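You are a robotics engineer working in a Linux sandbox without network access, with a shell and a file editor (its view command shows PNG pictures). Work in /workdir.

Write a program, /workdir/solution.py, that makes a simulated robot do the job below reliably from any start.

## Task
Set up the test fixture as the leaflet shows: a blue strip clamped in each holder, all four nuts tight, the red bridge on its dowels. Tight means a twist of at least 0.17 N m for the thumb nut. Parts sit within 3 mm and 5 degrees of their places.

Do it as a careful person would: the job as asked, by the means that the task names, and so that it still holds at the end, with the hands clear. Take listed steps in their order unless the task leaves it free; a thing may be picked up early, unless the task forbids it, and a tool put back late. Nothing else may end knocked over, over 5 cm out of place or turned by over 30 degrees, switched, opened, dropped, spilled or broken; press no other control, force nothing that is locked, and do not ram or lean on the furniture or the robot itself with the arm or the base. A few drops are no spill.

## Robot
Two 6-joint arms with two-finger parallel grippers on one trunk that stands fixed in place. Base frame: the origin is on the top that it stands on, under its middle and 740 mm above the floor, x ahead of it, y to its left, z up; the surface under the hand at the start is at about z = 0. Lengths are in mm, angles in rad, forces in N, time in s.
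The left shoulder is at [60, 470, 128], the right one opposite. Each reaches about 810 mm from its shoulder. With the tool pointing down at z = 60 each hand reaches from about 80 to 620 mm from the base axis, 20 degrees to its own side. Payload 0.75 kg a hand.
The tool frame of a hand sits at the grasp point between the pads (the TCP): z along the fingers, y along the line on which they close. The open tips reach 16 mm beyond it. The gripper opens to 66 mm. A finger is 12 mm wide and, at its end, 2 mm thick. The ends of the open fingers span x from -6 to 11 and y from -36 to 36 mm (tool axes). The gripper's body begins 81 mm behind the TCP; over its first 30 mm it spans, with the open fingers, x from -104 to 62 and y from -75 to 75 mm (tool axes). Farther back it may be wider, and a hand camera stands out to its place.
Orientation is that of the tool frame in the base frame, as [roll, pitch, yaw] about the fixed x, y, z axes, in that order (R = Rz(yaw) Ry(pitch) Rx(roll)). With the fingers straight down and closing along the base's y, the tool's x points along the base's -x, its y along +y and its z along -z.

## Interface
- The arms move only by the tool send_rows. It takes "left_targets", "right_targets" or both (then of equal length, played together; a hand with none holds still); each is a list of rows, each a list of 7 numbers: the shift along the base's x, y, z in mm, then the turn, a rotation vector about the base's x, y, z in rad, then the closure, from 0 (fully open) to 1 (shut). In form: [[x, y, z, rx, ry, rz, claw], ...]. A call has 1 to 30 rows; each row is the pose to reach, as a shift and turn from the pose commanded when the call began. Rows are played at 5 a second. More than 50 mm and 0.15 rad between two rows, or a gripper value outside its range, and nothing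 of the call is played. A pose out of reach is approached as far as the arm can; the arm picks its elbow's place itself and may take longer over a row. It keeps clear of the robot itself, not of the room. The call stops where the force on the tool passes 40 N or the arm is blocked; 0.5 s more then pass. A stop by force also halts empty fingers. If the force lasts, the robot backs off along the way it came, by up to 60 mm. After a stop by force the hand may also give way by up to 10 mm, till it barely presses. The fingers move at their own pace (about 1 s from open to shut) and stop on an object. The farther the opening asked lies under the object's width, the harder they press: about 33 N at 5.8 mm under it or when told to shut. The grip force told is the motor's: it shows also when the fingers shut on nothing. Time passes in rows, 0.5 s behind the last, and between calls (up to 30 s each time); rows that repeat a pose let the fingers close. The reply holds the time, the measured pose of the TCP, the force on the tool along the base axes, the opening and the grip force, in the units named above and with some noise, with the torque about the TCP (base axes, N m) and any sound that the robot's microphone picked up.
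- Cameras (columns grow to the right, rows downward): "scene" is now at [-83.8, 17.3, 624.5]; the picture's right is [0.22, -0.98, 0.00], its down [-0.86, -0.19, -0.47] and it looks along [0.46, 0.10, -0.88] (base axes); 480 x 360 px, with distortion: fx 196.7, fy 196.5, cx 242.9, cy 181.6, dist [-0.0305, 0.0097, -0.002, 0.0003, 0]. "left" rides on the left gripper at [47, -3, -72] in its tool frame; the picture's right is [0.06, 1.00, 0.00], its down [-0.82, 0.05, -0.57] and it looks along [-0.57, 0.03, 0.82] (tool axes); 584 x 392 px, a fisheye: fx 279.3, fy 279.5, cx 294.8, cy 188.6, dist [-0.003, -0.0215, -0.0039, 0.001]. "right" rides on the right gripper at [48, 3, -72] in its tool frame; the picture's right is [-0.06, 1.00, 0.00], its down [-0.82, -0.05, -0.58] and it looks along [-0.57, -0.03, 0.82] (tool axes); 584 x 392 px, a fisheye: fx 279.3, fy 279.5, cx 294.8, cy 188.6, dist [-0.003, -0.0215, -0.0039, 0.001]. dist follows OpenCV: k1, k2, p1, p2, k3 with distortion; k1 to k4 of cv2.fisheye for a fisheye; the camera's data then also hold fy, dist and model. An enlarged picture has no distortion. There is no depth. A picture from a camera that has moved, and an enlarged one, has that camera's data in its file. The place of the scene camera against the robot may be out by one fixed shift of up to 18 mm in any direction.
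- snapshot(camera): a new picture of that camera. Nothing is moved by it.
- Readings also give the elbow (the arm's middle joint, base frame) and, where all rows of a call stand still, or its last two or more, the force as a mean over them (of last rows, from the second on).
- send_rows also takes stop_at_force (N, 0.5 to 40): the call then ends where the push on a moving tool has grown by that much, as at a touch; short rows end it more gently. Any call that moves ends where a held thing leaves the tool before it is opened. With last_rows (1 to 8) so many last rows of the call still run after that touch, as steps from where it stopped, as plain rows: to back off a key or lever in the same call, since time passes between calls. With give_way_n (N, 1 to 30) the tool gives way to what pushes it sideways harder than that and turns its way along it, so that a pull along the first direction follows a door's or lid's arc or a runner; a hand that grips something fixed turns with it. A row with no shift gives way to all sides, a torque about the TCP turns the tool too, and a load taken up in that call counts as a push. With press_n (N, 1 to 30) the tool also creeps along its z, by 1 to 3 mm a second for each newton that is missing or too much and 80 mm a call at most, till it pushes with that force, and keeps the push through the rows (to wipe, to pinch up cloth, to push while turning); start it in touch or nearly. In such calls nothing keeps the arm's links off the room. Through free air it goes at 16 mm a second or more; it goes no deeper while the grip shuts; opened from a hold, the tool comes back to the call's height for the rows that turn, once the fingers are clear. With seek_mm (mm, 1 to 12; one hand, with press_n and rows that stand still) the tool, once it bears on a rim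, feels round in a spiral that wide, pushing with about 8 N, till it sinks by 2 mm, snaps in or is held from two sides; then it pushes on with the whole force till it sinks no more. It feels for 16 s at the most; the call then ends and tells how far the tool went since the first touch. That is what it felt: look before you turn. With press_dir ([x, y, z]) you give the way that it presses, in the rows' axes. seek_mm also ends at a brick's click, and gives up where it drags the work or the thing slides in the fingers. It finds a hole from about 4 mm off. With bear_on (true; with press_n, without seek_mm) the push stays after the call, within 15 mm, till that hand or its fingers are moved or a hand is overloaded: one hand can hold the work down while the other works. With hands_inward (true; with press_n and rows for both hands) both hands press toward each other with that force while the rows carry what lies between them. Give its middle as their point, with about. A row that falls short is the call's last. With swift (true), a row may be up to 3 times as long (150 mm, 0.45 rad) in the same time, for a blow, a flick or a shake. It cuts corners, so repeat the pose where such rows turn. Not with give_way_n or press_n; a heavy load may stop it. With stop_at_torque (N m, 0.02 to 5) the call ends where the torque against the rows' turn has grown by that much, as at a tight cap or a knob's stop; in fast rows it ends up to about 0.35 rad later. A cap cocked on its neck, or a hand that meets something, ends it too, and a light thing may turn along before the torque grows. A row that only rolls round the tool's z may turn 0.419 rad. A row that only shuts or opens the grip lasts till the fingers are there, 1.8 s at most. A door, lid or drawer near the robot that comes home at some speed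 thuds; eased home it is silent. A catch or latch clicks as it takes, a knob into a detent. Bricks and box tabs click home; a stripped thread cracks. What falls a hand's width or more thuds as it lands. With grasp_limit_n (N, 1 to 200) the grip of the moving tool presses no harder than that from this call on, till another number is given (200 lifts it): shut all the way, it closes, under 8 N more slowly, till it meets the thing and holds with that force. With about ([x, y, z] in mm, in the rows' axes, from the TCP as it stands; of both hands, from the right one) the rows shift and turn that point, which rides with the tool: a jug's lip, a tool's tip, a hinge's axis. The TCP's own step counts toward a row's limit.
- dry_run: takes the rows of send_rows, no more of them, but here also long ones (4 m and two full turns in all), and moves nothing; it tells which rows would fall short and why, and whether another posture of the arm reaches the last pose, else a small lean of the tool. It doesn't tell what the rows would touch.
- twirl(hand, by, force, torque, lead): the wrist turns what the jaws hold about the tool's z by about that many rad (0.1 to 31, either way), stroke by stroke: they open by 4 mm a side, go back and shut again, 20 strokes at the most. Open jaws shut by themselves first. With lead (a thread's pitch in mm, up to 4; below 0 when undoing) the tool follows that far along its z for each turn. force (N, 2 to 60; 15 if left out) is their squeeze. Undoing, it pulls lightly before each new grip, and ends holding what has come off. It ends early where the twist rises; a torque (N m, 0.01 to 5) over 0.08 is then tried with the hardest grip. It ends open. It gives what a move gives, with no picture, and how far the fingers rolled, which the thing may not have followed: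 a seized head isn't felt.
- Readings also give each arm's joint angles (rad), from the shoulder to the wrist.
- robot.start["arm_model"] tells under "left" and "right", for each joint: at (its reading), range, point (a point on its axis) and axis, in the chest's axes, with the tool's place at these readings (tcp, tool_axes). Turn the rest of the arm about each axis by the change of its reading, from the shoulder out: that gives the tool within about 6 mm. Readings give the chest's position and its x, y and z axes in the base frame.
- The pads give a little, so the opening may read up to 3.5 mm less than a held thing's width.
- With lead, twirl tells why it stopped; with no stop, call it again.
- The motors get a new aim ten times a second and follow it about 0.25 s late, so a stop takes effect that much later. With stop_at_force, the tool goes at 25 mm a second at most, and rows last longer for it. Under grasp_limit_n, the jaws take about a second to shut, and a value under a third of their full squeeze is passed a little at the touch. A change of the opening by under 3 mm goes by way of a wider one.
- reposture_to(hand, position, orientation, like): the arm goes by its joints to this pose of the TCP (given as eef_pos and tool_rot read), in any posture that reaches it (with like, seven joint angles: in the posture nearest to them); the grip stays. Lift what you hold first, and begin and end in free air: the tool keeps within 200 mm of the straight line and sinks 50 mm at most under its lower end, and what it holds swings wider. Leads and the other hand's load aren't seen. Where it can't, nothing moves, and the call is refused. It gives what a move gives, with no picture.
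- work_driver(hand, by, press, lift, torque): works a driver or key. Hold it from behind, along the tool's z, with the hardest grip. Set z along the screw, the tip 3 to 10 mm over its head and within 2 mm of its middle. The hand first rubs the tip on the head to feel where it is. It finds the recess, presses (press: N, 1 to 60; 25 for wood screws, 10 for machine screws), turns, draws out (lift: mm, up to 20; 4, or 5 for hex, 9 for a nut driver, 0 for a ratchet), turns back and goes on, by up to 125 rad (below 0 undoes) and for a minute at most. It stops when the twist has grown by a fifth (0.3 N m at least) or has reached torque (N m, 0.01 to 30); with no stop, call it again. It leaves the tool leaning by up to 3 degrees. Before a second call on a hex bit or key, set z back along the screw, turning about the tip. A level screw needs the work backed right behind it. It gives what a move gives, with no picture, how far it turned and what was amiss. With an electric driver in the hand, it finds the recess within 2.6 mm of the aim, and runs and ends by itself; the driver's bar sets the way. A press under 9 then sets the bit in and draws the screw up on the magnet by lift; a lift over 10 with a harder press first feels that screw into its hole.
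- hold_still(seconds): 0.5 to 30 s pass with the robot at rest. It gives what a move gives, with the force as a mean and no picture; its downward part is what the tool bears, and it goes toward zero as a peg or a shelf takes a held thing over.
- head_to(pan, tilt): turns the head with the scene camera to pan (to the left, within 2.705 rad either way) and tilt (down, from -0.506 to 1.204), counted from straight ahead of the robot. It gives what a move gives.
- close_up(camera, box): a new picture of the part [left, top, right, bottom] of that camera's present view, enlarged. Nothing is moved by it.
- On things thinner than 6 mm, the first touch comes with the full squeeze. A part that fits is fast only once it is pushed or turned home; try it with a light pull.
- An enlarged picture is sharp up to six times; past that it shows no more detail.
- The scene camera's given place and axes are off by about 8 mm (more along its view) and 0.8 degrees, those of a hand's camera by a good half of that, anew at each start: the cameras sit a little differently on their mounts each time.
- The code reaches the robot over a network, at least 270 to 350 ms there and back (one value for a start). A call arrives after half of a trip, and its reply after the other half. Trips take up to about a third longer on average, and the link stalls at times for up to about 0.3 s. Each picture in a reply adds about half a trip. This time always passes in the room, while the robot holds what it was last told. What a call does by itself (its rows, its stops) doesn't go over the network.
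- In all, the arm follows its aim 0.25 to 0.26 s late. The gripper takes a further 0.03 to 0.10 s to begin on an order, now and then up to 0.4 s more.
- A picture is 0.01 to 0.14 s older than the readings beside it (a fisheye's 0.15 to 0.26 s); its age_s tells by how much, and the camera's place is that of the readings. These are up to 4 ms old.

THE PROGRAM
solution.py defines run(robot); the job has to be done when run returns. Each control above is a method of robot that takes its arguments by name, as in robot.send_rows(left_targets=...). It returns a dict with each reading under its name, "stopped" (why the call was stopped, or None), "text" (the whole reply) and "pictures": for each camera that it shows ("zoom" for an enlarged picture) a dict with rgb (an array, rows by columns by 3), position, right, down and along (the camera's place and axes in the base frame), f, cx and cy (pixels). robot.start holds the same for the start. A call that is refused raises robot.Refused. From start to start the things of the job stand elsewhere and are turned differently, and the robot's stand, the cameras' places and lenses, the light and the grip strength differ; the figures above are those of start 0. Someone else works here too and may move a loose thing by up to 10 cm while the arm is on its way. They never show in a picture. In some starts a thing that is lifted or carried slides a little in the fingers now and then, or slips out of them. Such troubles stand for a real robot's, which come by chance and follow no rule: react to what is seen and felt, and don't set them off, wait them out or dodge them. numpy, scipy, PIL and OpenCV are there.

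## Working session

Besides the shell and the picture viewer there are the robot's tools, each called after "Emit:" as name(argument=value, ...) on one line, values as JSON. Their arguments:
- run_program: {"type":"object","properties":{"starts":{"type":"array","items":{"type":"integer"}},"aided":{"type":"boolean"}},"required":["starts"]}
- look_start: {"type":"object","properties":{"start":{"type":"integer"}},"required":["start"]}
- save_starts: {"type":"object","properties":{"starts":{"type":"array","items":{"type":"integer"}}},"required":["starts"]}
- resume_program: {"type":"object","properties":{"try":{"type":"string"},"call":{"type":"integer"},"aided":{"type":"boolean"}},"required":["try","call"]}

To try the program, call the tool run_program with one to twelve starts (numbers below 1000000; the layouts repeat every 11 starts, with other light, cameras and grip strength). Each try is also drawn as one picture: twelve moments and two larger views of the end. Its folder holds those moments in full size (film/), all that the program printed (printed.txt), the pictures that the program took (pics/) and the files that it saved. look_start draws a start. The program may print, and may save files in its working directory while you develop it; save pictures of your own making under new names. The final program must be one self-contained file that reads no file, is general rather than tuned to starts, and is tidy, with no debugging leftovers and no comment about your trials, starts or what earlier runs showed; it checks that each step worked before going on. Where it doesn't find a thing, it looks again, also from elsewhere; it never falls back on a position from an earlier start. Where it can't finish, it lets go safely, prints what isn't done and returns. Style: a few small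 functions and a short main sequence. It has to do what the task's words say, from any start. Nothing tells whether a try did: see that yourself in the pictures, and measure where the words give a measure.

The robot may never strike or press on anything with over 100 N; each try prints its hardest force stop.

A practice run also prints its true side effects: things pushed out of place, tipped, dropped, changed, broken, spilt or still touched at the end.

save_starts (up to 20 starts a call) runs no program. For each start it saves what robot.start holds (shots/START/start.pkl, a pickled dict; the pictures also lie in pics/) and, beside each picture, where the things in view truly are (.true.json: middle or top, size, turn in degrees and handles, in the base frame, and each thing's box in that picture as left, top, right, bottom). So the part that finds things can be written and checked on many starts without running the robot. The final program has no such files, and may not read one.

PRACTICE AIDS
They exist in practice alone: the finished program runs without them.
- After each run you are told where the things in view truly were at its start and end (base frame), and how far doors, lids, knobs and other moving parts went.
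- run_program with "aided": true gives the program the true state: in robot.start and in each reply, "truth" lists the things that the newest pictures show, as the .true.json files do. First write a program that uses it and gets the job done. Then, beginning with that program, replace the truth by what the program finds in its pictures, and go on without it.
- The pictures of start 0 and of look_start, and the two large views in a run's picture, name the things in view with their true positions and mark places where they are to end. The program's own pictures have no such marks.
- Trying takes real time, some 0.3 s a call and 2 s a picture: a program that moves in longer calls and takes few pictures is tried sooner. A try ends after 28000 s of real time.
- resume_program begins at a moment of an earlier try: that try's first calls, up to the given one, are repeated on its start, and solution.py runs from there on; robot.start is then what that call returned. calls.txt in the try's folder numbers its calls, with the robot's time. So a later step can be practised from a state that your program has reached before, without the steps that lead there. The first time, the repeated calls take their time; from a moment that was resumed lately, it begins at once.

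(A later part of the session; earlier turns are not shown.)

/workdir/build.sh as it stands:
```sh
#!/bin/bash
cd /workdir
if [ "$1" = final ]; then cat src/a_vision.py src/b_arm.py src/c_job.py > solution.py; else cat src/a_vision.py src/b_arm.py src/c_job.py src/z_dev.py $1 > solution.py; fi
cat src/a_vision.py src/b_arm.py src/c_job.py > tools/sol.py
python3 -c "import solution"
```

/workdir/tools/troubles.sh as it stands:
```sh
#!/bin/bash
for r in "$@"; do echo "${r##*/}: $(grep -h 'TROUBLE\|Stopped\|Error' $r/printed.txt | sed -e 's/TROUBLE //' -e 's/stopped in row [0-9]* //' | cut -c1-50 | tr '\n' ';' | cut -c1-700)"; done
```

```bash
cd /workdir && cat tools/nutyaw.py | head -40; python3 tools/nutyaw.py <<'E'
030_start120 -100 N -148 -153 -172 -151
030_start122 94 F 23 27 8 7
030_start123 84 F 13 16 -7 -9
030_start124 -72 N -127 -118 -129 -95
030_start125 -95 N -156 -145 -156 -148
030_start126 -96 N -147 -139 -151 -144
030_start127 -93 N -150 -143 -156 -148
030_start128 -97 N -151 -145 -156 -150
030_start129 83 F 6 12 -8 -23
030_start130 -97 N -147 -144 -156 -159
030_start141 -97 N -158 -153 -169 -173
E
```

```text
"""angle by which each nut ended beyond the yaw at which it was put on its stud"""
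import re, numpy as np, sys
pat=re.compile(r'#(\d+) t\d+ (\w+) ([lr]) \[.*?\] -> \[(.*?)\] \[(.*?)\] F \[.*?\] (\S+) gap (\S+)')
def parse(d):
    step=None; out={}; tq={}
    for line in open(f'runs/{d}/printed.txt'):
        if line.startswith('====='): step=line; last=None; pick=None
        m=pat.search(line)
        if not m or not step: continue
        pos=np.array(m[4].split(),float); yaw=float(m[5].split()[2]); gap=float(m[7])
        if 'install thumb nut' in step:
            if m[2]=='grip' and 20<gap<26: pick=yaw
            if m[2]=='grip' and gap>30 and pick is not None and last: out[tuple(last[0][:2].round())]=(pick,last[1]); pick=None
        if m[2] in('wring','twist'):
            if last[2] not in('wring','twist'): key=tuple(pos[:2].round()); tq[key]=[]
            tq[key].append(float(m[6]))
        last=(pos,yaw,m[2])
    return out,tq
N=[(180,102),(80,102),(180,-8),(80,-8)]; F=[(70,-52),(170,-52),(70,58),(170,58)]
wrap=lambda a,p=360:(a+p/2)%p-p/2
for line in sys.stdin:
    d,y0,lay,*ends=line.split(); y0=float(y0); t,tq=parse(d); res=[]
    for pl,e in zip(N if lay=='N' else F,map(float,ends)):
        near=lambda D:min(D,key=lambda k:np.hypot(k[0]-pl[0],k[1]-pl[1]))
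        pick,rel=t[near(t)]; snap=wrap(pick-y0,30); q=np.array(tq[near(tq)])
        res.append(f"{wrap(y0+rel-pick-e):3.0f} T{np.convolve(q,[.5,.5]).max():.2f}")
    print(d,' | '.join(res))
030_start120  36 T0.36 |  48 T0.33 |  50 T0.31 |  35 T0.38
030_start122  35 T0.34 |  35 T0.33 |  34 T0.28 |  36 T0.26
030_start123  38 T0.38 |  38 T0.34 |  40 T0.45 |  41 T0.39
030_start124  32 T0.29 |  34 T0.36 |  35 T0.34 |  35 T0.36
030_start125  47 T0.58 |  44 T0.49 |  40 T0.41 |  40 T0.36
030_start126  38 T0.30 |  39 T0.45 |  36 T0.33 |  38 T0.34
030_start127  38 T0.30 |  38 T0.33 |  35 T0.33 |  33 T0.38
030_start128  39 T0.41 |  40 T0.42 |  34 T0.33 |  35 T0.35
030_start129  44 T0.39 |  40 T0.45 |  41 T0.38 |  57 T0.42
030_start130  30 T0.30 |  32 T0.32 |  28 T0.28 |  33 T0.31
030_start141  40 T0.41 |  41 T0.38 |  38 T0.41 |  43 T0.42
```

```bash
cd /workdir && grep -hoi "sound.*\|microphone.*\|heard.*\|crack.*" runs/030_*/printed.txt | sed 's/[0-9.]\+/N/g' | sort | uniq -c | sort -rn | head -5; ./build.sh
```

```text
(no output)
```

Emit:
run_program(starts=[131,132,133,134,135,136,137,138,139,140,142,143])

```text
start 131: the program ran to its end; ended at 1913 s after 1110 calls; force stops 0; side effects: none; picture: runs/032_start131/film.png
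truly, at the start (base frame, mm): strip holder middle [15.0, 249.0, 11.0], turned -102.0 degrees; test strip middle [187.0, 279.0, 21.0], turned -126.0 degrees; clamp disc middle [129.0, -156.0, 9.0], turned -100.0 degrees; clamp disc middle [119.0, -215.0, 9.0], turned -100.0 degrees; strip holder middle [8.0, 337.0, 11.0], turned -75.0 degrees; test strip middle [158.0, 239.0, 21.0], turned -126.0 degrees; clamp disc middle [109.0, -274.0, 9.0], turned -100.0 degrees; clamp disc middle [99.0, -334.0, 9.0], turned -100.0 degrees; shadow bridge middle [276.0, -182.0, 23.0], turned -47.0 degrees; thumb nut middle [64.0, -145.0, 12.0], turned -100.0 degrees; thumb nut middle [54.0, -204.0, 12.0], turned -100.0 degrees; thumb nut middle [44.0, -263.0, 12.0], turned -100.0 degrees; thumb nut middle [34.0, -322.0, 12.0], turned -100.0 degrees; strip carton middle [540.0, 560.0, 23.0], turned -83.0 degrees; leaflet middle [403.0, 166.0, 133.0], turned -103.0 degrees; strip rest middle [172.0, 259.0, 10.0], turned -126.0 degrees
truly, at the end (base frame, mm): strip holder middle [130.0, -8.0, 55.0], turned -90.0 degrees; test strip middle [131.0, 102.0, 40.0], turned -90.0 degrees; clamp disc middle [180.0, 103.0, 46.0], turned -96.0 degrees; clamp disc middle [80.0, 101.0, 46.0], turned -83.0 degrees; strip holder middle [131.0, 102.0, 33.0], turned -90.0 degrees; test strip middle [130.0, -9.0, 62.0], turned -90.0 degrees; clamp disc middle [179.0, -8.0, 68.0], turned -73.0 degrees; clamp disc middle [80.0, -9.0, 68.0], turned -81.0 degrees; shadow bridge middle [130.0, 102.0, 37.0], turned 90.0 degrees; thumb nut middle [180.0, 102.0, 58.0], turned -147.0 degrees; thumb nut middle [80.0, 102.0, 58.0], turned -141.0 degrees; thumb nut middle [180.0, -8.0, 80.0], turned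 -153.0 degrees; thumb nut middle [80.0, -8.0, 80.0], turned -147.0 degrees; strip rest middle [172.0, 259.0, 10.0], turned -126.0 degrees; clamp tray middle [86.0, -243.0, 5.0], turned -98.0 degrees; leaflet middle [403.0, 166.0, 133.0], turned -103.0 degrees

start 132: the program ran to its end; ended at 2220 s after 1256 calls; force stops 0; side effects: none; picture: runs/032_start132/film.png
truly, at the start (base frame, mm): strip holder middle [24.0, 239.0, 11.0], turned -65.0 degrees; test strip middle [177.0, 303.0, 21.0], turned -97.0 degrees; clamp disc middle [80.0, -131.0, 9.0], turned -92.0 degrees; clamp disc middle [79.0, -191.0, 9.0], turned -92.0 degrees; strip holder middle [-8.0, 336.0, 11.0], turned -93.0 degrees; test strip middle [171.0, 253.0, 21.0], turned -97.0 degrees; clamp disc middle [77.0, -251.0, 9.0], turned -92.0 degrees; clamp disc middle [76.0, -311.0, 9.0], turned -92.0 degrees; shadow bridge middle [213.0, -145.0, 23.0], turned -105.0 degrees; thumb nut middle [15.0, -129.0, 12.0], turned -92.0 degrees; thumb nut middle [13.0, -189.0, 12.0], turned -92.0 degrees; thumb nut middle [11.0, -249.0, 12.0], turned -92.0 degrees; thumb nut middle [10.0, -309.0, 12.0], turned -92.0 degrees; strip rest middle [174.0, 278.0, 10.0], turned -97.0 degrees; strip carton middle [540.0, 560.0, 23.0], turned -83.0 degrees
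truly, at the end (base frame, mm): strip holder middle [131.0, -8.0, 55.0], turned -89.0 degrees; test strip middle [130.0, 102.0, 40.0], turned -90.0 degrees; clamp disc middle [180.0, 103.0, 46.0], turned -98.0 degrees; clamp disc middle [80.0, 103.0, 46.0], turned -87.0 degrees; strip holder middle [130.0, 102.0, 33.0], turned -90.0 degrees; test strip middle [130.0, -8.0, 62.0], turned -89.0 degrees; clamp disc middle [180.0, -7.0, 68.0], turned -99.0 degrees; clamp disc middle [79.0, -8.0, 68.0], turned -99.0 degrees; shadow bridge middle [130.0, 102.0, 37.0], turned -90.0 degrees; thumb nut middle [180.0, 102.0, 58.0], turned -151.0 degrees; thumb nut middle [80.0, 102.0, 58.0], turned -144.0 degrees; thumb nut middle [180.0, -8.0, 80.0], turned -155.0 degrees; thumb nut middle [80.0, -8.0, 80.0], turned -145.0 degrees; strip rest middle [174.0, 278.0, 10.0], turned -97.0 degrees; clamp tray middle [46.0, -220.0, 5.0], turned -92.0 degrees; strip carton middle [540.0, 560.0, 23.0], turned -83.0 degrees

start 133: the program ran to its end; ended at 1892 s after 1032 calls; force stops 0; side effects: none; picture: runs/032_start133/film.png
truly, at the start (base frame, mm): strip holder middle [200.0, -183.0, 11.0], turned 82.0 degrees; test strip middle [63.0, -218.0, 21.0], turned 84.0 degrees; clamp disc middle [192.0, 196.0, 9.0], turned 94.0 degrees; clamp disc middle [188.0, 255.0, 9.0], turned 94.0 degrees; strip holder middle [255.0, -273.0, 11.0], turned 74.0 degrees; test strip middle [68.0, -168.0, 21.0], turned 84.0 degrees; clamp disc middle [184.0, 315.0, 9.0], turned 94.0 degrees; clamp disc middle [180.0, 375.0, 9.0], turned 94.0 degrees; shadow bridge middle [17.0, 239.0, 23.0], turned 123.0 degrees; thumb nut middle [258.0, 200.0, 12.0],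 turned 94.0 degrees; thumb nut middle [254.0, 260.0, 12.0], turned 94.0 degrees; thumb nut middle [250.0, 320.0, 12.0], turned 94.0 degrees; thumb nut middle [246.0, 379.0, 12.0], turned 94.0 degrees; clamp tray middle [218.0, 287.0, 5.0], turned 94.0 degrees
truly, at the end (base frame, mm): strip holder middle [120.0, 57.0, 55.0], turned 90.0 degrees; test strip middle [121.0, -52.0, 40.0], turned 90.0 degrees; clamp disc middle [70.0, -53.0, 46.0], turned 69.0 degrees; clamp disc middle [170.0, -53.0, 46.0], turned 144.0 degrees; strip holder middle [121.0, -53.0, 33.0], turned 90.0 degrees; test strip middle [120.0, 57.0, 62.0], turned 89.0 degrees; clamp disc middle [70.0, 58.0, 68.0], turned 55.0 degrees; clamp disc middle [170.0, 57.0, 68.0], turned 58.0 degrees; shadow bridge middle [120.0, -52.0, 37.0], turned 90.0 degrees; thumb nut middle [70.0, -52.0, 58.0], turned 22.0 degrees; thumb nut middle [170.0, -52.0, 58.0], turned 24.0 degrees; thumb nut middle [70.0, 58.0, 80.0], turned 5.0 degrees; thumb nut middle [170.0, 58.0, 80.0], turned 14.0 degrees; clamp tray middle [218.0, 287.0, 5.0], turned 94.0 degrees; strip rest middle [66.0, -193.0, 10.0], turned 84.0 degrees

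start 134: the program ran to its end; ended at 1940 s after 1010 calls; force stops 0; side effects: none; picture: runs/032_start134/film.png
truly, at the start (base frame, mm): strip holder middle [178.0, -186.0, 11.0], turned 89.0 degrees; test strip middle [30.0, -234.0, 21.0], turned 113.0 degrees; clamp disc middle [186.0, 206.0, 9.0], turned 84.0 degrees; clamp disc middle [192.0, 265.0, 9.0], turned 84.0 degrees; strip holder middle [261.0, -269.0, 11.0], turned 86.0 degrees; test strip middle [10.0, -188.0, 21.0], turned 113.0 degrees; clamp disc middle [198.0, 325.0, 9.0], turned 84.0 degrees; clamp disc middle [205.0, 385.0, 9.0], turned 84.0 degrees; shadow bridge middle [-36.0, 119.0, 23.0], turned 71.0 degrees; thumb nut middle [251.0, 199.0, 12.0], turned 84.0 degrees; thumb nut middle [258.0, 258.0, 12.0], turned 84.0 degrees; thumb nut middle [264.0, 318.0, 12.0], turned 84.0 degrees; thumb nut middle [270.0, 378.0, 12.0], turned 84.0 degrees; clamp tray middle [227.0, 292.0, 5.0], turned 84.0 degrees
truly, at the end (base frame, mm): strip holder middle [120.0, 58.0, 55.0], turned 90.0 degrees; test strip middle [121.0, -52.0, 40.0], turned 90.0 degrees; clamp disc middle [70.0, -51.0, 46.0], turned 93.0 degrees; clamp disc middle [170.0, -52.0, 46.0], turned 60.0 degrees; strip holder middle [120.0, -52.0, 33.0], turned 90.0 degrees; test strip middle [121.0, 58.0, 62.0], turned 90.0 degrees; clamp disc middle [70.0, 59.0, 68.0], turned 42.0 degrees; clamp disc middle [170.0, 59.0, 68.0], turned 37.0 degrees; shadow bridge middle [120.0, -52.0, 37.0], turned 90.0 degrees; thumb nut middle [70.0, -52.0, 58.0], turned 16.0 degrees; thumb nut middle [170.0, -52.0, 58.0], turned 18.0 degrees; thumb nut middle [70.0, 58.0, 80.0], turned -2.0 degrees; thumb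 nut middle [170.0, 58.0, 80.0], turned -6.0 degrees; clamp tray middle [227.0, 292.0, 5.0], turned 84.0 degrees; strip rest middle [20.0, -211.0, 10.0], turned 113.0 degrees

start 135: the program ran to its end; ended at 1989 s after 1153 calls; force stops 0; side effects: none; picture: runs/032_start135/film.png
truly, at the start (base frame, mm): strip holder middle [10.0, 230.0, 11.0], turned -69.0 degrees; test strip middle [232.0, 276.0, 21.0], turned -115.0 degrees; clamp disc middle [68.0, -143.0, 9.0], turned -72.0 degrees; clamp disc middle [86.0, -200.0, 9.0], turned -72.0 degrees; strip holder middle [18.0, 319.0, 11.0], turned -74.0 degrees; test strip middle [211.0, 230.0, 21.0], turned -115.0 degrees; clamp disc middle [104.0, -257.0, 9.0], turned -72.0 degrees; clamp disc middle [123.0, -314.0, 9.0], turned -72.0 degrees; shadow bridge middle [256.0, -154.0, 23.0], turned -77.0 degrees; thumb nut middle [5.0, -163.0, 12.0], turned -72.0 degrees; thumb nut middle [23.0, -220.0, 12.0], turned -72.0 degrees; thumb nut middle [42.0, -277.0, 12.0], turned -72.0 degrees; thumb nut middle [60.0, -334.0, 12.0], turned -72.0 degrees; strip rest middle [221.0, 253.0, 10.0], turned -115.0 degrees; strip carton middle [540.0, 560.0, 23.0], turned -83.0 degrees
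truly, at the end (base frame, mm): strip holder middle [129.0, -8.0, 55.0], turned -91.0 degrees; test strip middle [130.0, 101.0, 40.0], turned -89.0 degrees; clamp disc middle [180.0, 102.0, 46.0], turned -85.0 degrees; clamp disc middle [80.0, 102.0, 46.0], turned -70.0 degrees; strip holder middle [129.0, 101.0, 33.0], turned -90.0 degrees; test strip middle [129.0, -8.0, 62.0], turned -91.0 degrees; clamp disc middle [180.0, -9.0, 68.0], turned -77.0 degrees; clamp disc middle [80.0, -9.0, 68.0], turned -50.0 degrees; shadow bridge middle [130.0, 102.0, 37.0], turned -90.0 degrees; thumb nut middle [180.0, 102.0, 58.0], turned -130.0 degrees; thumb nut middle [80.0, 102.0, 58.0], turned -118.0 degrees; thumb nut middle [180.0, -8.0, 80.0], turned -144.0 degrees; thumb nut middle [80.0, -8.0, 80.0], turned -96.0 degrees; strip rest middle [221.0, 253.0, 10.0], turned -115.0 degrees; clamp tray middle [65.0, -238.0, 5.0], turned -72.0 degrees; strip carton middle [540.0, 560.0, 23.0], turned -83.0 degrees

start 136: the program ran to its end; ended at 1871 s after 1056 calls; force stops 0; side effects: none; picture: runs/032_start136/film.png
truly, at the start (base frame, mm): strip holder middle [46.0, 222.0, 11.0], turned -80.0 degrees; test strip middle [233.0, 303.0, 21.0], turned -91.0 degrees; clamp disc middle [113.0, -145.0, 9.0], turned -95.0 degrees; clamp disc middle [108.0, -205.0, 9.0], turned -95.0 degrees; strip holder middle [73.0, 308.0, 11.0], turned -92.0 degrees; test strip middle [232.0, 253.0, 21.0], turned -91.0 degrees; clamp disc middle [103.0, -265.0, 9.0], turned -95.0 degrees; clamp disc middle [99.0, -324.0, 9.0], turned -95.0 degrees; shadow bridge middle [262.0, -155.0, 23.0], turned -95.0 degrees; thumb nut middle [47.0, -140.0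, 12.0], turned -95.0 degrees; thumb nut middle [42.0, -199.0, 12.0], turned -95.0 degrees; thumb nut middle [38.0, -259.0, 12.0], turned -95.0 degrees; thumb nut middle [33.0, -319.0, 12.0], turned -95.0 degrees; strip rest middle [233.0, 278.0, 10.0], turned -91.0 degrees; clamp tray middle [74.0, -232.0, 5.0], turned -95.0 degrees; strip carton middle [540.0, 560.0, 23.0], turned -83.0 degrees
truly, at the end (base frame, mm): strip holder middle [131.0, -9.0, 55.0], turned -90.0 degrees; test strip middle [130.0, 101.0, 40.0], turned -90.0 degrees; clamp disc middle [180.0, 102.0, 46.0], turned -91.0 degrees; clamp disc middle [80.0, 102.0, 46.0], turned -82.0 degrees; strip holder middle [131.0, 101.0, 33.0], turned -90.0 degrees; test strip middle [130.0, -8.0, 62.0], turned -90.0 degrees; clamp disc middle [180.0, -8.0, 68.0], turned 110.0 degrees; clamp disc middle [80.0, -9.0, 68.0], turned -79.0 degrees; shadow bridge middle [130.0, 102.0, 37.0], turned -90.0 degrees; thumb nut middle [180.0, 102.0, 58.0], turned -143.0 degrees; thumb nut middle [80.0, 102.0, 58.0], turned -137.0 degrees; thumb nut middle [180.0, -8.0, 80.0], turned -150.0 degrees; thumb nut middle [80.0, -8.0, 80.0], turned -141.0 degrees; strip rest middle [233.0, 278.0, 10.0], turned -91.0 degrees; clamp tray middle [69.0, -232.0, 5.0], turned -93.0 degrees; strip carton middle [540.0, 560.0, 23.0], turned -83.0 degrees

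start 137: the program ran to its end; ended at 2035 s after 1109 calls; force stops 0; side effects: none; picture: runs/032_start137/film.png
truly, at the start (base frame, mm): strip holder middle [76.0, 223.0, 11.0], turned -59.0 degrees; test strip middle [270.0, 318.0, 21.0], turned -112.0 degrees; clamp disc middle [115.0, -139.0, 9.0], turned -96.0 degrees; clamp disc middle [109.0, -199.0, 9.0], turned -96.0 degrees; strip holder middle [71.0, 344.0, 11.0], turned -77.0 degrees; test strip middle [251.0, 272.0, 21.0], turned -112.0 degrees; clamp disc middle [103.0, -258.0, 9.0], turned -96.0 degrees; clamp disc middle [97.0, -318.0, 9.0], turned -96.0 degrees; shadow bridge middle [194.0, -219.0, 23.0], turned -92.0 degrees; thumb nut middle [50.0, -132.0, 12.0], turned -96.0 degrees; thumb nut middle [44.0, -192.0, 12.0], turned -96.0 degrees; thumb nut middle [38.0, -252.0, 12.0], turned -96.0 degrees; thumb nut middle [32.0, -312.0, 12.0], turned -96.0 degrees; strip carton middle [540.0, 560.0, 23.0], turned -83.0 degrees; strip rest middle [260.0, 295.0, 10.0], turned -112.0 degrees; leaflet middle [371.0, -47.0, 133.0], turned -96.0 degrees
truly, at the end (base frame, mm): strip holder middle [130.0, -9.0, 55.0], turned -90.0 degrees; test strip middle [130.0, 102.0, 40.0], turned -90.0 degrees; clamp disc middle [180.0, 102.0, 46.0], turned -99.0 degrees; clamp disc middle [80.0, 102.0, 46.0], turned -89.0 degrees; strip holder middle [130.0, 102.0, 33.0], turned -90.0 degrees; test strip middle [131.0, -9.0, 62.0], turned -90.0 degrees; clamp disc middle [180.0, -8.0, 68.0], turned -99.0 degrees; clamp disc middle [80.0, -9.0, 68.0], turned -88.0 degrees; shadow bridge middle [130.0, 102.0, 37.0], turned -90.0 degrees; thumb nut middle [180.0, 102.0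, 58.0], turned -166.0 degrees; thumb nut middle [80.0, 102.0, 58.0], turned -155.0 degrees; thumb nut middle [180.0, -8.0, 80.0], turned -157.0 degrees; thumb nut middle [80.0, -8.0, 80.0], turned -148.0 degrees; strip rest middle [260.0, 295.0, 10.0], turned -112.0 degrees; clamp tray middle [75.0, -225.0, 5.0], turned -96.0 degrees; strip carton middle [540.0, 560.0, 23.0], turned -83.0 degrees

start 138: the program ran to its end; ended at 1865 s after 1039 calls; force stops 0; side effects: none; picture: runs/032_start138/film.png
truly, at the start (base frame, mm): strip holder middle [-6.0, 250.0, 11.0], turned -98.0 degrees; test strip middle [212.0, 339.0, 21.0], turned -102.0 degrees; clamp disc middle [81.0, -144.0, 9.0], turned -93.0 degrees; clamp disc middle [77.0, -204.0, 9.0], turned -93.0 degrees; strip holder middle [36.0, 353.0, 11.0], turned -82.0 degrees; test strip middle [202.0, 290.0, 21.0], turned -102.0 degrees; clamp disc middle [74.0, -263.0, 9.0], turned -93.0 degrees; clamp disc middle [71.0, -323.0, 9.0], turned -93.0 degrees; shadow bridge middle [197.0, -170.0, 23.0], turned -61.0 degrees; thumb nut middle [15.0, -140.0, 12.0], turned -93.0 degrees; thumb nut middle [11.0, -200.0, 12.0], turned -93.0 degrees; thumb nut middle [8.0, -260.0, 12.0], turned -93.0 degrees; thumb nut middle [5.0, -320.0, 12.0], turned -93.0 degrees; strip carton middle [540.0, 560.0, 23.0], turned -83.0 degrees; strip rest middle [207.0, 315.0, 10.0], turned -102.0 degrees; gear carton middle [540.0, 820.0, 35.0], turned -97.0 degrees
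truly, at the end (base frame, mm): strip holder middle [131.0, -8.0, 55.0], turned -90.0 degrees; test strip middle [129.0, 102.0, 40.0], turned -90.0 degrees; clamp disc middle [180.0, 103.0, 46.0], turned -102.0 degrees; clamp disc middle [80.0, 102.0, 46.0], turned -92.0 degrees; strip holder middle [129.0, 102.0, 33.0], turned -90.0 degrees; test strip middle [131.0, -8.0, 62.0], turned -89.0 degrees; clamp disc middle [180.0, -8.0, 68.0], turned -105.0 degrees; clamp disc middle [80.0, -7.0, 68.0], turned -93.0 degrees; shadow bridge middle [130.0, 102.0, 37.0], turned -90.0 degrees; thumb nut middle [180.0, 102.0, 58.0], turned -149.0 degrees; thumb nut middle [80.0, 102.0, 58.0], turned -140.0 degrees; thumb nut middle [180.0, -8.0, 80.0], turned -171.0 degrees; thumb nut middle [80.0, -8.0, 80.0], turned -150.0 degrees; strip rest middle [207.0, 315.0, 10.0], turned -102.0 degrees; clamp tray middle [49.0, -232.0, 5.0], turned -92.0 degrees; strip carton middle [540.0, 560.0, 23.0], turned -83.0 degrees

start 139: the program ran to its end; ended at 2087 s after 1214 calls; force stops 0; side effects: none; picture: runs/032_start139/film.png
truly, at the start (base frame, mm): strip holder middle [68.0, 234.0, 11.0], turned -65.0 degrees; test strip middle [247.0, 287.0, 21.0], turned -85.0 degrees; clamp disc middle [104.0, -129.0, 9.0], turned -97.0 degrees; clamp disc middle [97.0, -188.0, 9.0], turned -97.0 degrees; strip holder middle [75.0, 331.0, 11.0], turned -74.0 degrees; test strip middle [252.0, 237.0, 21.0], turned -85.0 degrees; clamp disc middle [89.0, -248.0, 9.0], turned -97.0 degrees; clamp disc middle [82.0, -307.0, 9.0], turned -97.0 degrees; shadow bridge middle [248.0, -201.0, 23.0], turned -86.0 degrees; thumb nut middle [38.0, -121.0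, 12.0], turned -97.0 degrees; thumb nut middle [31.0, -180.0, 12.0], turned -97.0 degrees; thumb nut middle [24.0, -240.0, 12.0], turned -97.0 degrees; thumb nut middle [17.0, -300.0, 12.0], turned -97.0 degrees; strip carton middle [540.0, 560.0, 23.0], turned -83.0 degrees; strip rest middle [249.0, 262.0, 10.0], turned -85.0 degrees; gear carton middle [540.0, 820.0, 35.0], turned -97.0 degrees
truly, at the end (base frame, mm): strip holder middle [129.0, -7.0, 55.0], turned -90.0 degrees; test strip middle [129.0, 101.0, 40.0], turned -90.0 degrees; clamp disc middle [180.0, 101.0, 46.0], turned -103.0 degrees; clamp disc middle [80.0, 103.0, 46.0], turned -92.0 degrees; strip holder middle [129.0, 101.0, 33.0], turned -90.0 degrees; test strip middle [129.0, -7.0, 62.0], turned -90.0 degrees; clamp disc middle [180.0, -7.0, 68.0], turned 154.0 degrees; clamp disc middle [80.0, -9.0, 68.0], turned -166.0 degrees; shadow bridge middle [130.0, 102.0, 37.0], turned -90.0 degrees; thumb nut middle [180.0, 102.0, 58.0], turned -149.0 degrees; thumb nut middle [80.0, 102.0, 58.0], turned -141.0 degrees; thumb nut middle [180.0, -8.0, 80.0], turned -151.0 degrees; thumb nut middle [80.0, -8.0, 80.0], turned -140.0 degrees; strip rest middle [249.0, 262.0, 10.0], turned -85.0 degrees; clamp tray middle [67.0, -212.0, 5.0], turned -97.0 degrees; strip carton middle [540.0, 560.0, 23.0], turned -83.0 degrees

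start 140: the program ran to its end; ended at 1850 s after 1025 calls; force stops 0; side effects: none; picture: runs/032_start140/film.png
truly, at the start (base frame, mm): strip holder middle [205.0, -198.0, 11.0], turned 75.0 degrees; test strip middle [-13.0, -260.0, 21.0], turned 104.0 degrees; clamp disc middle [184.0, 193.0, 9.0], turned 83.0 degrees; clamp disc middle [191.0, 253.0, 9.0], turned 83.0 degrees; strip holder middle [223.0, -300.0, 11.0], turned 68.0 degrees; test strip middle [-25.0, -212.0, 21.0], turned 104.0 degrees; clamp disc middle [199.0, 312.0, 9.0], turned 83.0 degrees; clamp disc middle [206.0, 372.0, 9.0], turned 83.0 degrees; shadow bridge middle [-27.0, 116.0, 23.0], turned 106.0 degrees; thumb nut middle [249.0, 185.0, 12.0], turned 83.0 degrees; thumb nut middle [257.0, 244.0, 12.0], turned 83.0 degrees; thumb nut middle [264.0, 304.0, 12.0], turned 83.0 degrees; thumb nut middle [272.0, 364.0, 12.0], turned 83.0 degrees; clamp tray middle [227.0, 278.0, 5.0], turned 83.0 degrees
truly, at the end (base frame, mm): strip holder middle [120.0, 57.0, 55.0], turned 90.0 degrees; test strip middle [120.0, -51.0, 40.0], turned 90.0 degrees; clamp disc middle [70.0, -52.0, 46.0], turned 60.0 degrees; clamp disc middle [170.0, -51.0, 46.0], turned 63.0 degrees; strip holder middle [120.0, -51.0, 33.0], turned 90.0 degrees; test strip middle [121.0, 57.0, 62.0], turned 90.0 degrees; clamp disc middle [70.0, 58.0, 68.0], turned 46.0 degrees; clamp disc middle [170.0, 58.0, 68.0], turned 45.0 degrees; shadow bridge middle [120.0, -52.0, 37.0], turned 90.0 degrees; thumb nut middle [70.0, -52.0, 58.0], turned 85.0 degrees; thumb nut middle [170.0, -52.0, 58.0], turned 19.0 degrees; thumb nut middle [70.0, 58.0, 80.0], turned 2.0 degrees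; thumb nut middle [170.0, 58.0, 80.0], turned -6.0 degrees; clamp tray middle [227.0, 278.0, 5.0], turned 83.0 degrees; strip rest middle [-19.0, -236.0, 10.0], turned 104.0 degrees

start 142: the program ran to its end; ended at 1936 s after 1105 calls; force stops 0; side effects: none; picture: runs/032_start142/film.png
truly, at the start (base frame, mm): strip holder middle [15.0, 249.0, 11.0], turned -102.0 degrees; test strip middle [187.0, 279.0, 21.0], turned -126.0 degrees; clamp disc middle [129.0, -156.0, 9.0], turned -100.0 degrees; clamp disc middle [119.0, -215.0, 9.0], turned -100.0 degrees; strip holder middle [7.0, 337.0, 11.0], turned -75.0 degrees; test strip middle [158.0, 239.0, 21.0], turned -126.0 degrees; clamp disc middle [109.0, -274.0, 9.0], turned -100.0 degrees; clamp disc middle [99.0, -333.0, 9.0], turned -100.0 degrees; shadow bridge middle [276.0, -182.0, 23.0], turned -47.0 degrees; thumb nut middle [64.0, -145.0, 12.0], turned -100.0 degrees; thumb nut middle [54.0, -204.0, 12.0], turned -100.0 degrees; thumb nut middle [44.0, -263.0, 12.0], turned -100.0 degrees; thumb nut middle [34.0, -322.0, 12.0], turned -100.0 degrees; strip carton middle [540.0, 560.0, 23.0], turned -83.0 degrees; leaflet middle [403.0, 166.0, 133.0], turned -103.0 degrees; strip rest middle [172.0, 259.0, 10.0], turned -126.0 degrees
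truly, at the end (base frame, mm): strip holder middle [130.0, -8.0, 55.0], turned -90.0 degrees; test strip middle [131.0, 101.0, 40.0], turned -89.0 degrees; clamp disc middle [180.0, 103.0, 46.0], turned -98.0 degrees; clamp disc middle [80.0, 102.0, 46.0], turned -88.0 degrees; strip holder middle [131.0, 102.0, 33.0], turned -90.0 degrees; test strip middle [131.0, -8.0, 62.0], turned -90.0 degrees; clamp disc middle [181.0, -8.0, 68.0], turned -100.0 degrees; clamp disc middle [80.0, -9.0, 68.0], turned -86.0 degrees; shadow bridge middle [130.0, 102.0, 37.0], turned 90.0 degrees; thumb nut middle [180.0, 102.0, 58.0], turned -141.0 degrees; thumb nut middle [80.0, 102.0, 58.0], turned -135.0 degrees; thumb nut middle [180.0, -8.0, 80.0], turned -151.0 degrees; thumb nut middle [80.0, -8.0, 80.0], turned -139.0 degrees; strip rest middle [172.0, 259.0, 10.0], turned -126.0 degrees; leaflet middle [403.0, 166.0, 133.0], turned -103.0 degrees; clamp tray middle [82.0, -239.0, 5.0], turned -100.0 degrees

start 143: the program ran to its end; ended at 1857 s after 994 calls; force stops 0; side effects: none; picture: runs/032_start143/film.png
truly, at the start (base frame, mm): strip holder middle [24.0, 239.0, 11.0], turned -65.0 degrees; test strip middle [177.0, 303.0, 21.0], turned -97.0 degrees; clamp disc middle [80.0, -131.0, 9.0], turned -92.0 degrees; clamp disc middle [79.0, -191.0, 9.0], turned -92.0 degrees; strip holder middle [-8.0, 336.0, 11.0], turned -93.0 degrees; test strip middle [171.0, 253.0, 21.0], turned -97.0 degrees; clamp disc middle [77.0, -251.0, 9.0], turned -92.0 degrees; clamp disc middle [76.0, -311.0, 9.0], turned -92.0 degrees; shadow bridge middle [213.0, -145.0, 23.0], turned -105.0 degrees; thumb nut middle [15.0, -129.0, 12.0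], turned -92.0 degrees; thumb nut middle [13.0, -189.0, 12.0], turned -92.0 degrees; thumb nut middle [11.0, -249.0, 12.0], turned -92.0 degrees; thumb nut middle [10.0, -309.0, 12.0], turned -92.0 degrees; strip carton middle [540.0, 560.0, 23.0], turned -83.0 degrees; strip rest middle [174.0, 278.0, 10.0], turned -97.0 degrees
truly, at the end (base frame, mm): strip holder middle [129.0, -8.0, 55.0], turned -90.0 degrees; test strip middle [130.0, 102.0, 40.0], turned -90.0 degrees; clamp disc middle [180.0, 102.0, 46.0], turned -100.0 degrees; clamp disc middle [80.0, 103.0, 46.0], turned -88.0 degrees; strip holder middle [130.0, 102.0, 33.0], turned -90.0 degrees; test strip middle [129.0, -7.0, 62.0], turned -90.0 degrees; clamp disc middle [180.0, -7.0, 68.0], turned -101.0 degrees; clamp disc middle [79.0, -8.0, 68.0], turned -87.0 degrees; shadow bridge middle [130.0, 102.0, 37.0], turned -90.0 degrees; thumb nut middle [180.0, 102.0, 58.0], turned -153.0 degrees; thumb nut middle [80.0, 102.0, 58.0], turned -148.0 degrees; thumb nut middle [180.0, -8.0, 80.0], turned -157.0 degrees; thumb nut middle [80.0, -8.0, 80.0], turned -151.0 degrees; strip rest middle [174.0, 278.0, 10.0], turned -97.0 degrees; clamp tray middle [46.0, -220.0, 5.0], turned -91.0 degrees; strip carton middle [540.0, 560.0, 23.0], turned -83.0 degrees
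```

```bash
cd /workdir; cp -r src src_v8; tools/troubles.sh runs/032_*; python3 tools/nutyaw.py <<'E'
032_start131 -100 N -147 -141 -153 -147
032_start132 -92 N -151 -144 -155 -145
032_start133 94 F 22 24 5 14
032_start134 84 F 16 18 -2 -6
032_start135 -72 N -130 -118 -144 -96
032_start136 -95 N -143 -137 -150 -141
032_start137 -96 N -166 -155 -157 -148
032_start138 -93 N -149 -140 -171 -150
032_start139 -97 N -149 -141 -151 -140
032_start140 83 F 85 19 2 -6
032_start142 -100 N -141 -135 -151 -139
032_start143 -92 N -153 -148 -157 -151
E
cat tools/wring.py
```

```text
032_start131: #103 the strip holder cannot be taken as it lies;
032_start132: #96 the strip holder cannot be taken as it lies;#1069 a thumb nut does not get tight;
032_start133: #501 the thumb nut is not where it was;
032_start134: #69 the strip holder is not where it was;
032_start135: #100 the strip holder cannot be taken as it lies;#223 the strip does not sit in its place;#270 the strip does not sit in its place;#301 the strip does not sit in its place;
032_start136: #99 the strip holder cannot be taken as it lies;
032_start137: #105 the strip holder cannot be taken as it lies;#151 the strip holder cannot be taken as it lies;#381 the clamp disc is not where it was;#478 (right hand): the held thing left the tool; t;
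032_start138: #102 the strip holder cannot be taken as it lies;
032_start139: #98 the strip holder cannot be taken as it lies;#196 the strip does not sit in its place;#292 the strip does not sit in its place;#323 the strip does not sit in its place;#352 the strip does not sit in its place;#575 the thumb nut is not where it was;
032_start140: #900 a thumb nut is not down on its disc;
032_start142: #106 the strip holder cannot be taken as it lies;#228 the strip does not sit in its place;
032_start143: #95 the strip holder cannot be taken as it lies;
032_start131  39 T0.41 |  42 T0.41 |  40 T0.42 |  45 T0.42
032_start132  41 T0.35 |  43 T0.36 |  39 T0.40 |  38 T0.36
032_start133  38 T0.36 |  40 T0.44 |  40 T0.34 |  41 T0.37
032_start134  34 T0.35 |  35 T0.31 |  34 T0.37 |  39 T0.41
032_start135  35 T0.38 |  34 T0.32 |  49 T0.30 |  35 T0.34
032_start136  35 T0.38 |  37 T0.33 |  36 T0.45 |  36 T0.36
032_start137  55 T0.42 |  52 T0.38 |  39 T0.40 |  36 T0.36
032_start138  37 T0.33 |  36 T0.34 |  51 T0.32 |  36 T0.35
032_start139  46 T0.31 |  37 T0.31 |  32 T0.29 |  29 T0.33
032_start140  35 T0.29 |  36 T0.36 |  35 T0.38 |  44 T0.35
032_start142  30 T0.23 |  32 T0.28 |  32 T0.30 |  26 T0.27
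032_start143  42 T0.45 |  45 T0.46 |  39 T0.40 |  40 T0.40
import pickle, numpy as np, sys, glob
for d in sorted(sum((glob.glob('runs/'+a) for a in sys.argv[1:]), [])):
    L=[e for e in pickle.load(open(f'{d}/log.pkl','rb'))['log'] if 'reply' in e]; print(d)
    seq=[]
    def flush():
        if seq: print('  ', seq[0], ' '.join(seq[1:]))
        seq.clear()
    for p,e in zip(L,L[1:]):
        s='left' if 'left_targets' in e['args'] else 'right'
        rows=e['args'].get(s+'_targets')
        if e['call']=='send_rows' and len(rows)==3 and abs(np.linalg.norm(rows[0][3:6])-.12)<1e-3 and np.linalg.norm(rows[0][:3])==0:
            r=e['reply']
            if not seq: p0=np.array(p['reply'][s+'_eef_pos']); seq.append(f"{s[0]}#{e['n']} g{p['reply'][s+'_gripper_force']:.0f} t0={p['reply'][s+'_wrist_torque'][2]:.2f}|")
            seq.append(f"{100*r[s+'_wrist_torque'][2]:.0f}({np.linalg.norm((r[s+'_eef_pos']-p0)[:2]):.1f})")
        else: flush()
```

```bash
cd /workdir && python3 tools/wring.py 032_start142 032_start132 032_start140 | cut -c1-110; grep -B3 "not down on its disc" runs/032_start140/printed.txt | cut -c1-150
```

```text
runs/032_start132
   l#591 g30 t0=0.00| 32(0.4) 22(0.5) 17(0.7) 20(1.0) 38(1.1) 37(1.6) 18(1.9) 8(2.1) 31(2.3)
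   l#613 g31 t0=0.00| 36(0.3) 23(0.7) 18(1.1) 15(1.2) 34(1.4) 30(1.7) 32(2.3) 17(2.4) 26(2.7)
   l#635 g30 t0=0.03| 40(0.4) 30(0.5) 24(1.0) 6(0.9) 30(1.2) 37(1.3) 27(1.6) 14(1.7) 16(1.6)
   l#700 g30 t0=0.04| 14(0.5) 23(0.5) 38(0.7) 35(1.2) 30(1.5) 15(1.9) 22(2.2) 37(2.5) 26(2.7)
   l#722 g29 t0=0.05| 29(0.8) 24(1.7) 24(1.0) 34(1.7) 31(1.7) 19(1.9) 13(1.9) 27(2.2) 41(2.6)
   l#744 g30 t0=0.08| 36(0.6) 20(0.5) 15(0.8) 30(1.0) 33(1.3) 33(1.4) 11(1.7) 25(2.0) 35(2.1)
   r#810 g30 t0=0.00| 13(0.2) 23(0.3) 26(0.5) 33(0.5) 39(0.7) 32(1.4) 27(1.5) 13(1.5) 23(1.7)
   r#832 g30 t0=0.04| 39(0.5) 41(1.9) 26(3.3) 28(4.3) 19(4.2) 31(2.9) 38(2.4) 39(3.7) 39(4.5)
   r#853 g30 t0=0.00| 24(0.2) 38(0.3) 31(0.7) 15(0.9) 16(1.0) 41(1.3) 34(1.5) 26(1.5) 8(1.8)
   r#909 g30 t0=0.04| 7(0.1) 2(0.3) 1(0.5) 2(0.6) 5(0.8) 10(0.9) 11(1.1) 11(1.2) 4(1.5)
   r#930 g30 t0=0.02| 1(0.1) 6(0.3) 8(0.5) 8(0.7) 6(0.8) 6(1.0) 9(1.2) 7(1.3) 5(1.5)
   r#951 g30 t0=0.05| 2(0.1) 2(0.3) 0(0.4) 7(0.5) 2(0.4) 7(0.5) 8(0.6) 9(0.7) 6(0.8)
   r#973 g30 t0=-0.01| 3(0.3) 8(0.5) 6(0.8) 5(1.1) 3(1.5) 10(1.7) 8(2.0) 7(2.2) 8(2.5)
   r#996 g30 t0=-0.03| 8(0.2) 8(0.4) 3(0.5) 9(0.6) 6(0.8) 2(1.0) 7(1.1) 2(1.2) 9(1.4)
   r#1017 g30 t0=-0.02| 7(0.3) 3(0.5) 4(0.7) 5(0.8) 3(1.0) 6(1.3) 7(1.6) 8(1.8) 10(2.1)
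   r#1038 g31 t0=0.00| 9(0.2) 8(0.3) 8(0.5) 8(0.7) 2(0.8) 8(1.0) 10(1.3) 6(1.5) 12(1.6)
   r#1059 g29 t0=0.03| 6(0.2) 8(0.4) 6(0.8) 8(1.0) 5(1.3) 10(1.4) 11(1.6) 3(1.8) 7(1.9)
   r#1092 g30 t0=0.05| 7(0.3) 7(0.5) 8(0.8) 4(1.0) 6(1.3) 7(1.6) 3(1.8) 1(2.0) 10(2.4)
   r#1114 g30 t0=0.00| 9(0.2) 5(0.3) 6(0.5) 9(0.6) 9(0.9) 9(1.0) 9(1.2) 9(1.3) 14(1.4)
   r#1136 g30 t0=-0.03| 4(0.1) 8(0.3) 11(0.5) 5(0.9) 6(1.1) 6(1.2) 3(1.4) 6(1.3) 7(1.5)
   r#1157 g30 t0=0.02| 7(0.2) 12(0.5) 11(0.8) 9(1.0) 14(1.2) 27(1.4) 30(1.8) 33(1.9) 37(2.3)
   r#1177 g30 t0=0.00| 23(1.0) 15(0.3) 14(0.7) 42(0.2) 28(0.3) 27(0.5) 15(0.6) 30(1.6) 39(1.9)
   r#1198 g30 t0=0.04| 35(0.5) 24(0.5) 14(0.4) 32(0.6) 41(0.9) 30(0.6) 18(0.6) 20(1.0) 44(1.2)
runs/032_start140
   r#524 g31 t0=-0.02| 31(0.2) 28(0.6) 19(0.9) 5(1.3) 22(1.8) 34(2.1) 21(2.3) 13(2.7) 13(2.9)
   r#546 g31 t0=0.04| 27(0.9) 30(0.9) 17(1.5) 12(1.9) 15(2.1) 34(2.4) 28(2.9) 29(3.2) 13(4.2)
   r#567 g30 t0=0.02| 22(0.3) 33(0.6) 25(1.0) 19(1.7) 11(2.2) 31(2.5) 27(2.8) 15(3.3) 9(3.8)
   r#632 g31 t0=-0.05| 34(0.2) 41(0.7) 33(1.2) 19(1.4) 13(1.8) 27(1.9) 41(2.2) 27(3.1) 19(3.4)
   r#653 g30 t0=0.02| 14(0.6) 31(1.1) 29(1.1) 21(1.7) 10(2.2) 24(2.4) 36(2.7) 29(3.2) 20(3.7)
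   r#675 g31 t0=-0.04| 7(0.4) 23(0.6) 36(0.9) 29(1.4) 21(1.7) 22(2.0) 36(2.4) 36(2.8) 29(3.0)
   l#741 g32 t0=0.01| 33(0.8) 15(0.7) 9(0.8) 18(0.9) 42(1.1) 32(1.8) 5(2.1) 10(2.0) 36(2.1)
   l#761 g32 t0=0.03| 29(0.2) 27(0.6) 5(1.0) 24(1.4) 44(1.6) 32(1.9) 14(2.1) 15(2.4) 31(2.5)
   l#782 g31 t0=-0.06| 47(0.3) 29(0.7) 13(1.0) 19(1.4) 34(1.6) 33(1.8) 22(2.0) 7(2.3) 22(2.5)
   l#847 g31 t0=-0.06| 32(0.6) 18(0.7) 10(0.9) 14(1.0) 34(1.1) 33(1.4) 25(1.9) 8(2.1) 22(2.3)
   l#868 g31 t0=-0.02| 34(0.2) 32(0.6) 24(0.8) 2(1.2) 24(1.6) 34(2.0) 25(2.3) 15(2.7) 23(3.1)
   l#889 g31 t0=0.01| 29(0.2) 36(0.6) 29(0.9) 6(1.1) 22(1.3) 39(1.4) 32(1.7) 21(1.9) 8(2.1)
   l#926 g31 t0=-0.03| 21(0.3) 33(0.6) 29(0.9) 16(1.2) 15(1.6) 38(1.9) 28(2.3) 16(2.7) 13(2.9)
   l#947 g31 t0=-0.01| 16(0.7) 42(0.6) 29(0.9) 16(1.1) 8(1.5) 36(1.7) 34(1.9) 23(2.2) 15(2.8)
   l#967 g30 t0=-0.07| 14(0.3) 35(0.6) 29(1.0) 19(1.4) 9(1.8) 31(2.2) 36(2.4) 25(2.9) 17(3.4)
runs/032_start142
   l#647 g22 t0=0.00| -5(0.3) 26(0.8) 32(1.1) 26(1.4) 9(1.7) 0(2.2) 11(2.4) 30(2.5) 19(2.9)
   l#672 g22 t0=0.05| 2(0.3) 11(0.8) 16(1.1) 19(1.4) 22(1.6) 10(2.0) 7(2.5) 27(3.0) 18(3.5)
   l#702 g22 t0=0.00| 24(0.3) 18(0.4) 11(0.7) 24(1.0) 18(1.4) 18(1.5) 10(1.7) 27(2.0) 19(2.2)
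   l#767 g22 t0=0.02| 0(0.3) 19(0.6) 19(1.3) 14(1.6) 8(2.0) 7(2.4) 36(2.8) 26(3.2) 10(3.4)
   l#789 g22 t0=-0.02| 0(0.9) 13(0.9) 25(0.9) 12(1.2) 10(1.6) 11(1.9) 26(2.2) 30(2.8) 9(2.9)
   l#810 g22 t0=0.05| 13(0.4) 12(0.8) 24(1.1) 17(1.4) 6(1.6) 7(1.7) 31(1.9) 17(2.1) 22(2.5)
   r#876 g21 t0=0.02| 8(0.4) 15(1.0) 24(1.3) 32(1.2) 17(1.3) 9(1.6) -4(2.0) 22(2.2) 21(2.4)
   r#897 g22 t0=-0.03| 12(0.4) 3(0.5) 4(0.6) 28(0.9) 29(1.9) 31(2.9) 28(4.2) 31(4.4) 5(3.9)
   r#920 g22 t0=0.02| 30(0.2) 22(0.5) 10(1.2) 1(1.5) 27(1.7) 20(1.7) 18(2.0) 7(2.7) 13(2.7)
   r#984 g22 t0=0.04| 12(0.2) 25(0.4) 26(0.5) 16(1.0) 12(1.2) 6(1.4) 20(1.5) 25(1.7) 11(2.0)
   r#1006 g22 t0=0.02| 10(0.6) 3(0.9) 25(0.9) 21(1.1) 13(1.3) 2(1.5) 18(1.7) 21(1.5) 14(1.6)
   r#1027 g22 t0=-0.01| 12(0.2) 5(0.4) 22(0.5) 26(0.9) 6(1.2) 10(1.4) 14(1.4) 25(1.6) 25(1.8)
   r#1049 g22 t0=0.03| 10(0.3) 4(0.4) 19(0.4) 18(0.7) 12(1.1) 4(1.4) 10(1.6) 28(1.7) 25(2.0)
  #900 close_up left
      fit learn_place base plate score 0.64 size 3579 d [-0.15 -0.23  0.44  0.07 -0.09  0.03] at [127.14 -22.45   0.44]
      fit inspect thumb nut score 0.80 size 290 d [-0.04  1.05  3.23 -7.11  1.24  0.02] at [177.94  36.23  76.03]
TROUBLE #900 a thumb nut is not down on its disc
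```

```bash
cd /workdir && awk '/=====/{p=($0~/install strip$/)} p' runs/032_start139/printed.txt | grep "=====\|see_held\|> lower\|inspect\| grip \| lower " | grep -v "gap 1[78].* grip\|grip.*gap 1[78]" | cut -c1-125 | head -48
```

```text
===== #149 t229 install strip
  #154 t241 grip l [0. 0. 0.] -> [258.5 398.8 227.2] [ -2.2   1.  -23.2] F [0.9, -1.2, -4.1] 0.04 gap 32.9 
      fit see_held strip holder score 0.69 size 608 d [-0.28 -0.4   0.07  0.    0.02 -0.56] at [128.98   5.26  44.07]
      fit see_held strip holder score 0.67 size 680 d [ 0.09  0.17 -0.05  0.    0.08  0.12] at [129.08   5.43  44.01]
  #193 t299 lower l [0. 0. 6.] -> [130.4   6.   74.1] [-0.5 -0.1 -0.4] F [-1.2, 5.1, -0.6] 0.08 gap 18.2 
  > lower 4 calls [-0.43 -0.43  1.1  -0.7   0.05  0.11]
  #194 t301 grip l [0. 0. 0.] -> [130.9   6.1  74. ] [-0.5 -0.4 -0.4] F [-0.5, 3.9, 0.5] -0.01 gap 32.9 
      fit inspect strip score 1.02 size 350 d [-1.06 -0.53  0.92  0.22  1.87 -0.41] at [128.2    5.12  62.12]
===== #196 t303 install strip
  #199 t311 grip r [0. 0. 0.] -> [ 370.5 -473.8  282. ] [-0.2  0.7 -0.1] F [-0.8, -0.3, -0.2] 0.02 gap 65.8 
  #206 t330 grip r [0. 0. 0.] -> [155.8  30.6 152.8] [-1.7 -0.3 -0.2] F [-0.2, -4.6, 0.5] 0.02 gap 33.3 
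      fit see_held strip holder score 0.70 size 424 d [-0.02  0.01  0.03 -0.    0.02 -0.15] at [129.24   5.66  44.03]
      fit see_held strip holder score 0.59 size 724 d [-0.08  0.   -0.08  0.    0.06  0.12] at [129.17   5.67  43.95]
  #238 t374 lower r [-0.  0.  6.] -> [131.9   5.5  71.2] [ 0.9 -2.7 -0.3] F [-0.2, -5.3, 1.4] 0.02 gap 18.4 
  > lower 6 calls [ 0.29  0.16 -0.63  0.02  0.43 -0.11]
  #239 t376 grip r [0. 0. 0.] -> [131.6   4.9  71.3] [ 0.6 -2.7 -0.3] F [-1.1, -9.5, -0.1] 0.01 gap 32.9 
      fit inspect strip score 1.02 size 366 d [-0.18  0.42 -0.17 -0.04  0.39 -0.06] at [129.09   6.08  61.03]
===== #241 t378 install strip
  #244 t387 grip l [0. 0. 0.] -> [259.4 400.2 237.6] [ -2.5   0.5 -22.8] F [0.4, -0.1, 0.6] 0.0 gap 32.9 
      fit see_held strip holder score 0.68 size 581 d [-0.5   0.14  0.09  0.    0.03 -0.51] at [128.84 115.8   22.09]
      fit see_held strip holder score 0.67 size 614 d [-0.01  0.02  0.09  0.01  0.05  0.09] at [128.83 115.82  22.18]
  #273 t430 lower l [-0.  0.  6.] -> [130.5 116.8  54. ] [ 0.6 -0.7 -0.8] F [-1.2, 2.3, 0.1] -0.02 gap 18.0 
  > lower 4 calls [ 0.03 -0.16  1.32 -0.1  -0.45 -0.05]
      fit see_held strip holder score 0.73 size 505 d [-0.03  0.21  0.07  0.    0.02  0.36] at [128.8  116.02  22.25]
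      fit see_held strip holder score 0.67 size 680 d [ 0.14 -0.11  0.1   0.01  0.06  0.03] at [128.94 115.91  22.35]
  #289 t455 lower l [-0.  0.  6.] -> [130.1 116.3  54.1] [ 0.5 -2.5 -0.5] F [-0.1, 4.2, 0.6] 0.0 gap 18.0 
  > lower 4 calls [ 0.07 -0.62  1.64  0.12  0.56 -0.35]
  #290 t456 grip l [0. 0. 0.] -> [129.9 116.5  54. ] [ 0.6 -2.4 -0.5] F [-1.8, 8.0, -0.1] -0.04 gap 33.2 
      fit inspect strip score 1.01 size 352 d [-1.09 -0.23  1.84  0.27  1.47 -0.55] at [128.25 115.42  41.04]
===== #292 t459 install strip
  #293 t462 grip l [0. 0. 0.] -> [130.8 118.6 100.4] [ 2.  -2.6 -0.3] F [0.4, -2.0, -6.1] 0.03 gap 33.2 
      fit see_held strip holder score 0.70 size 501 d [-0.41 -0.88  0.1   0.    0.03 -0.14] at [128.94 114.77  22.1 ]
      fit see_held strip holder score 0.68 size 683 d [0.08 0.36 0.14 0.01 0.06 0.11] at [129.02 115.13  22.25]
  #320 t499 lower l [0. 0. 6.] -> [130.1 116.   54.8] [-0.4 -1.9 -0.4] F [-0.8, 6.5, 2.7] 0.07 gap 18.2 
  > lower 4 calls [-0.32 -0.35  1.69 -0.27  0.3  -0.05]
  #321 t501 grip l [0. 0. 0.] -> [130.6 115.9  54.4] [-0.3 -2.2 -0.4] F [-0.5, 1.2, 2.6] 0.03 gap 32.9 
      fit inspect strip score 1.01 size 353 d [-1.19 -0.84  1.99  0.21  1.44 -0.46] at [128.15 114.81  41.19]
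===== #323 t503 install strip
  #324 t506 grip l [0. 0. 0.] -> [131.3 117.3 101.1] [ 1.2 -2.2 -0.4] F [1.0, -4.2, -7.3] -0.01 gap 32.9 
      fit see_held strip holder score 0.71 size 461 d [-0.44 -0.66  0.09 -0.    0.02 -0.15] at [128.91 115.    22.09]
      fit see_held strip holder score 0.69 size 678 d [0.09 0.32 0.13 0.   0.06 0.17] at [129.   115.32  22.21]
  #349 t540 lower l [-0.  0.  6.] -> [130.3 115.7  54.6] [ 0.  -1.4 -0.3] F [0.0, 2.4, 2.0] 0.09 gap 18.3 
  > lower 4 calls [-0.63 -0.55  1.86 -0.01  0.83  0.19]
  #350 t542 grip l [0. 0. 0.] -> [130.7 115.8  54.5] [ 0.1 -1.7 -0.5] F [-0.3, 0.7, 0.6] 0.07 gap 33.1 
      fit inspect strip score 1.02 size 353 d [-1.61 -0.75  1.92  0.16  1.48 -0.16] at [127.73 114.9   41.12]
===== #352 t544 install strip
  #353 t547 grip l [0. 0. 0.] -> [132.  119.9 101.1] [ 1.5 -1.5 -0.7] F [0.3, -3.9, -6.1] 0.04 gap 33.1 
      fit see_held strip holder score 0.72 size 472 d [-0.5  -0.45  0.1  -0.    0.02 -0.12] at [128.84 115.21  22.1 ]
```

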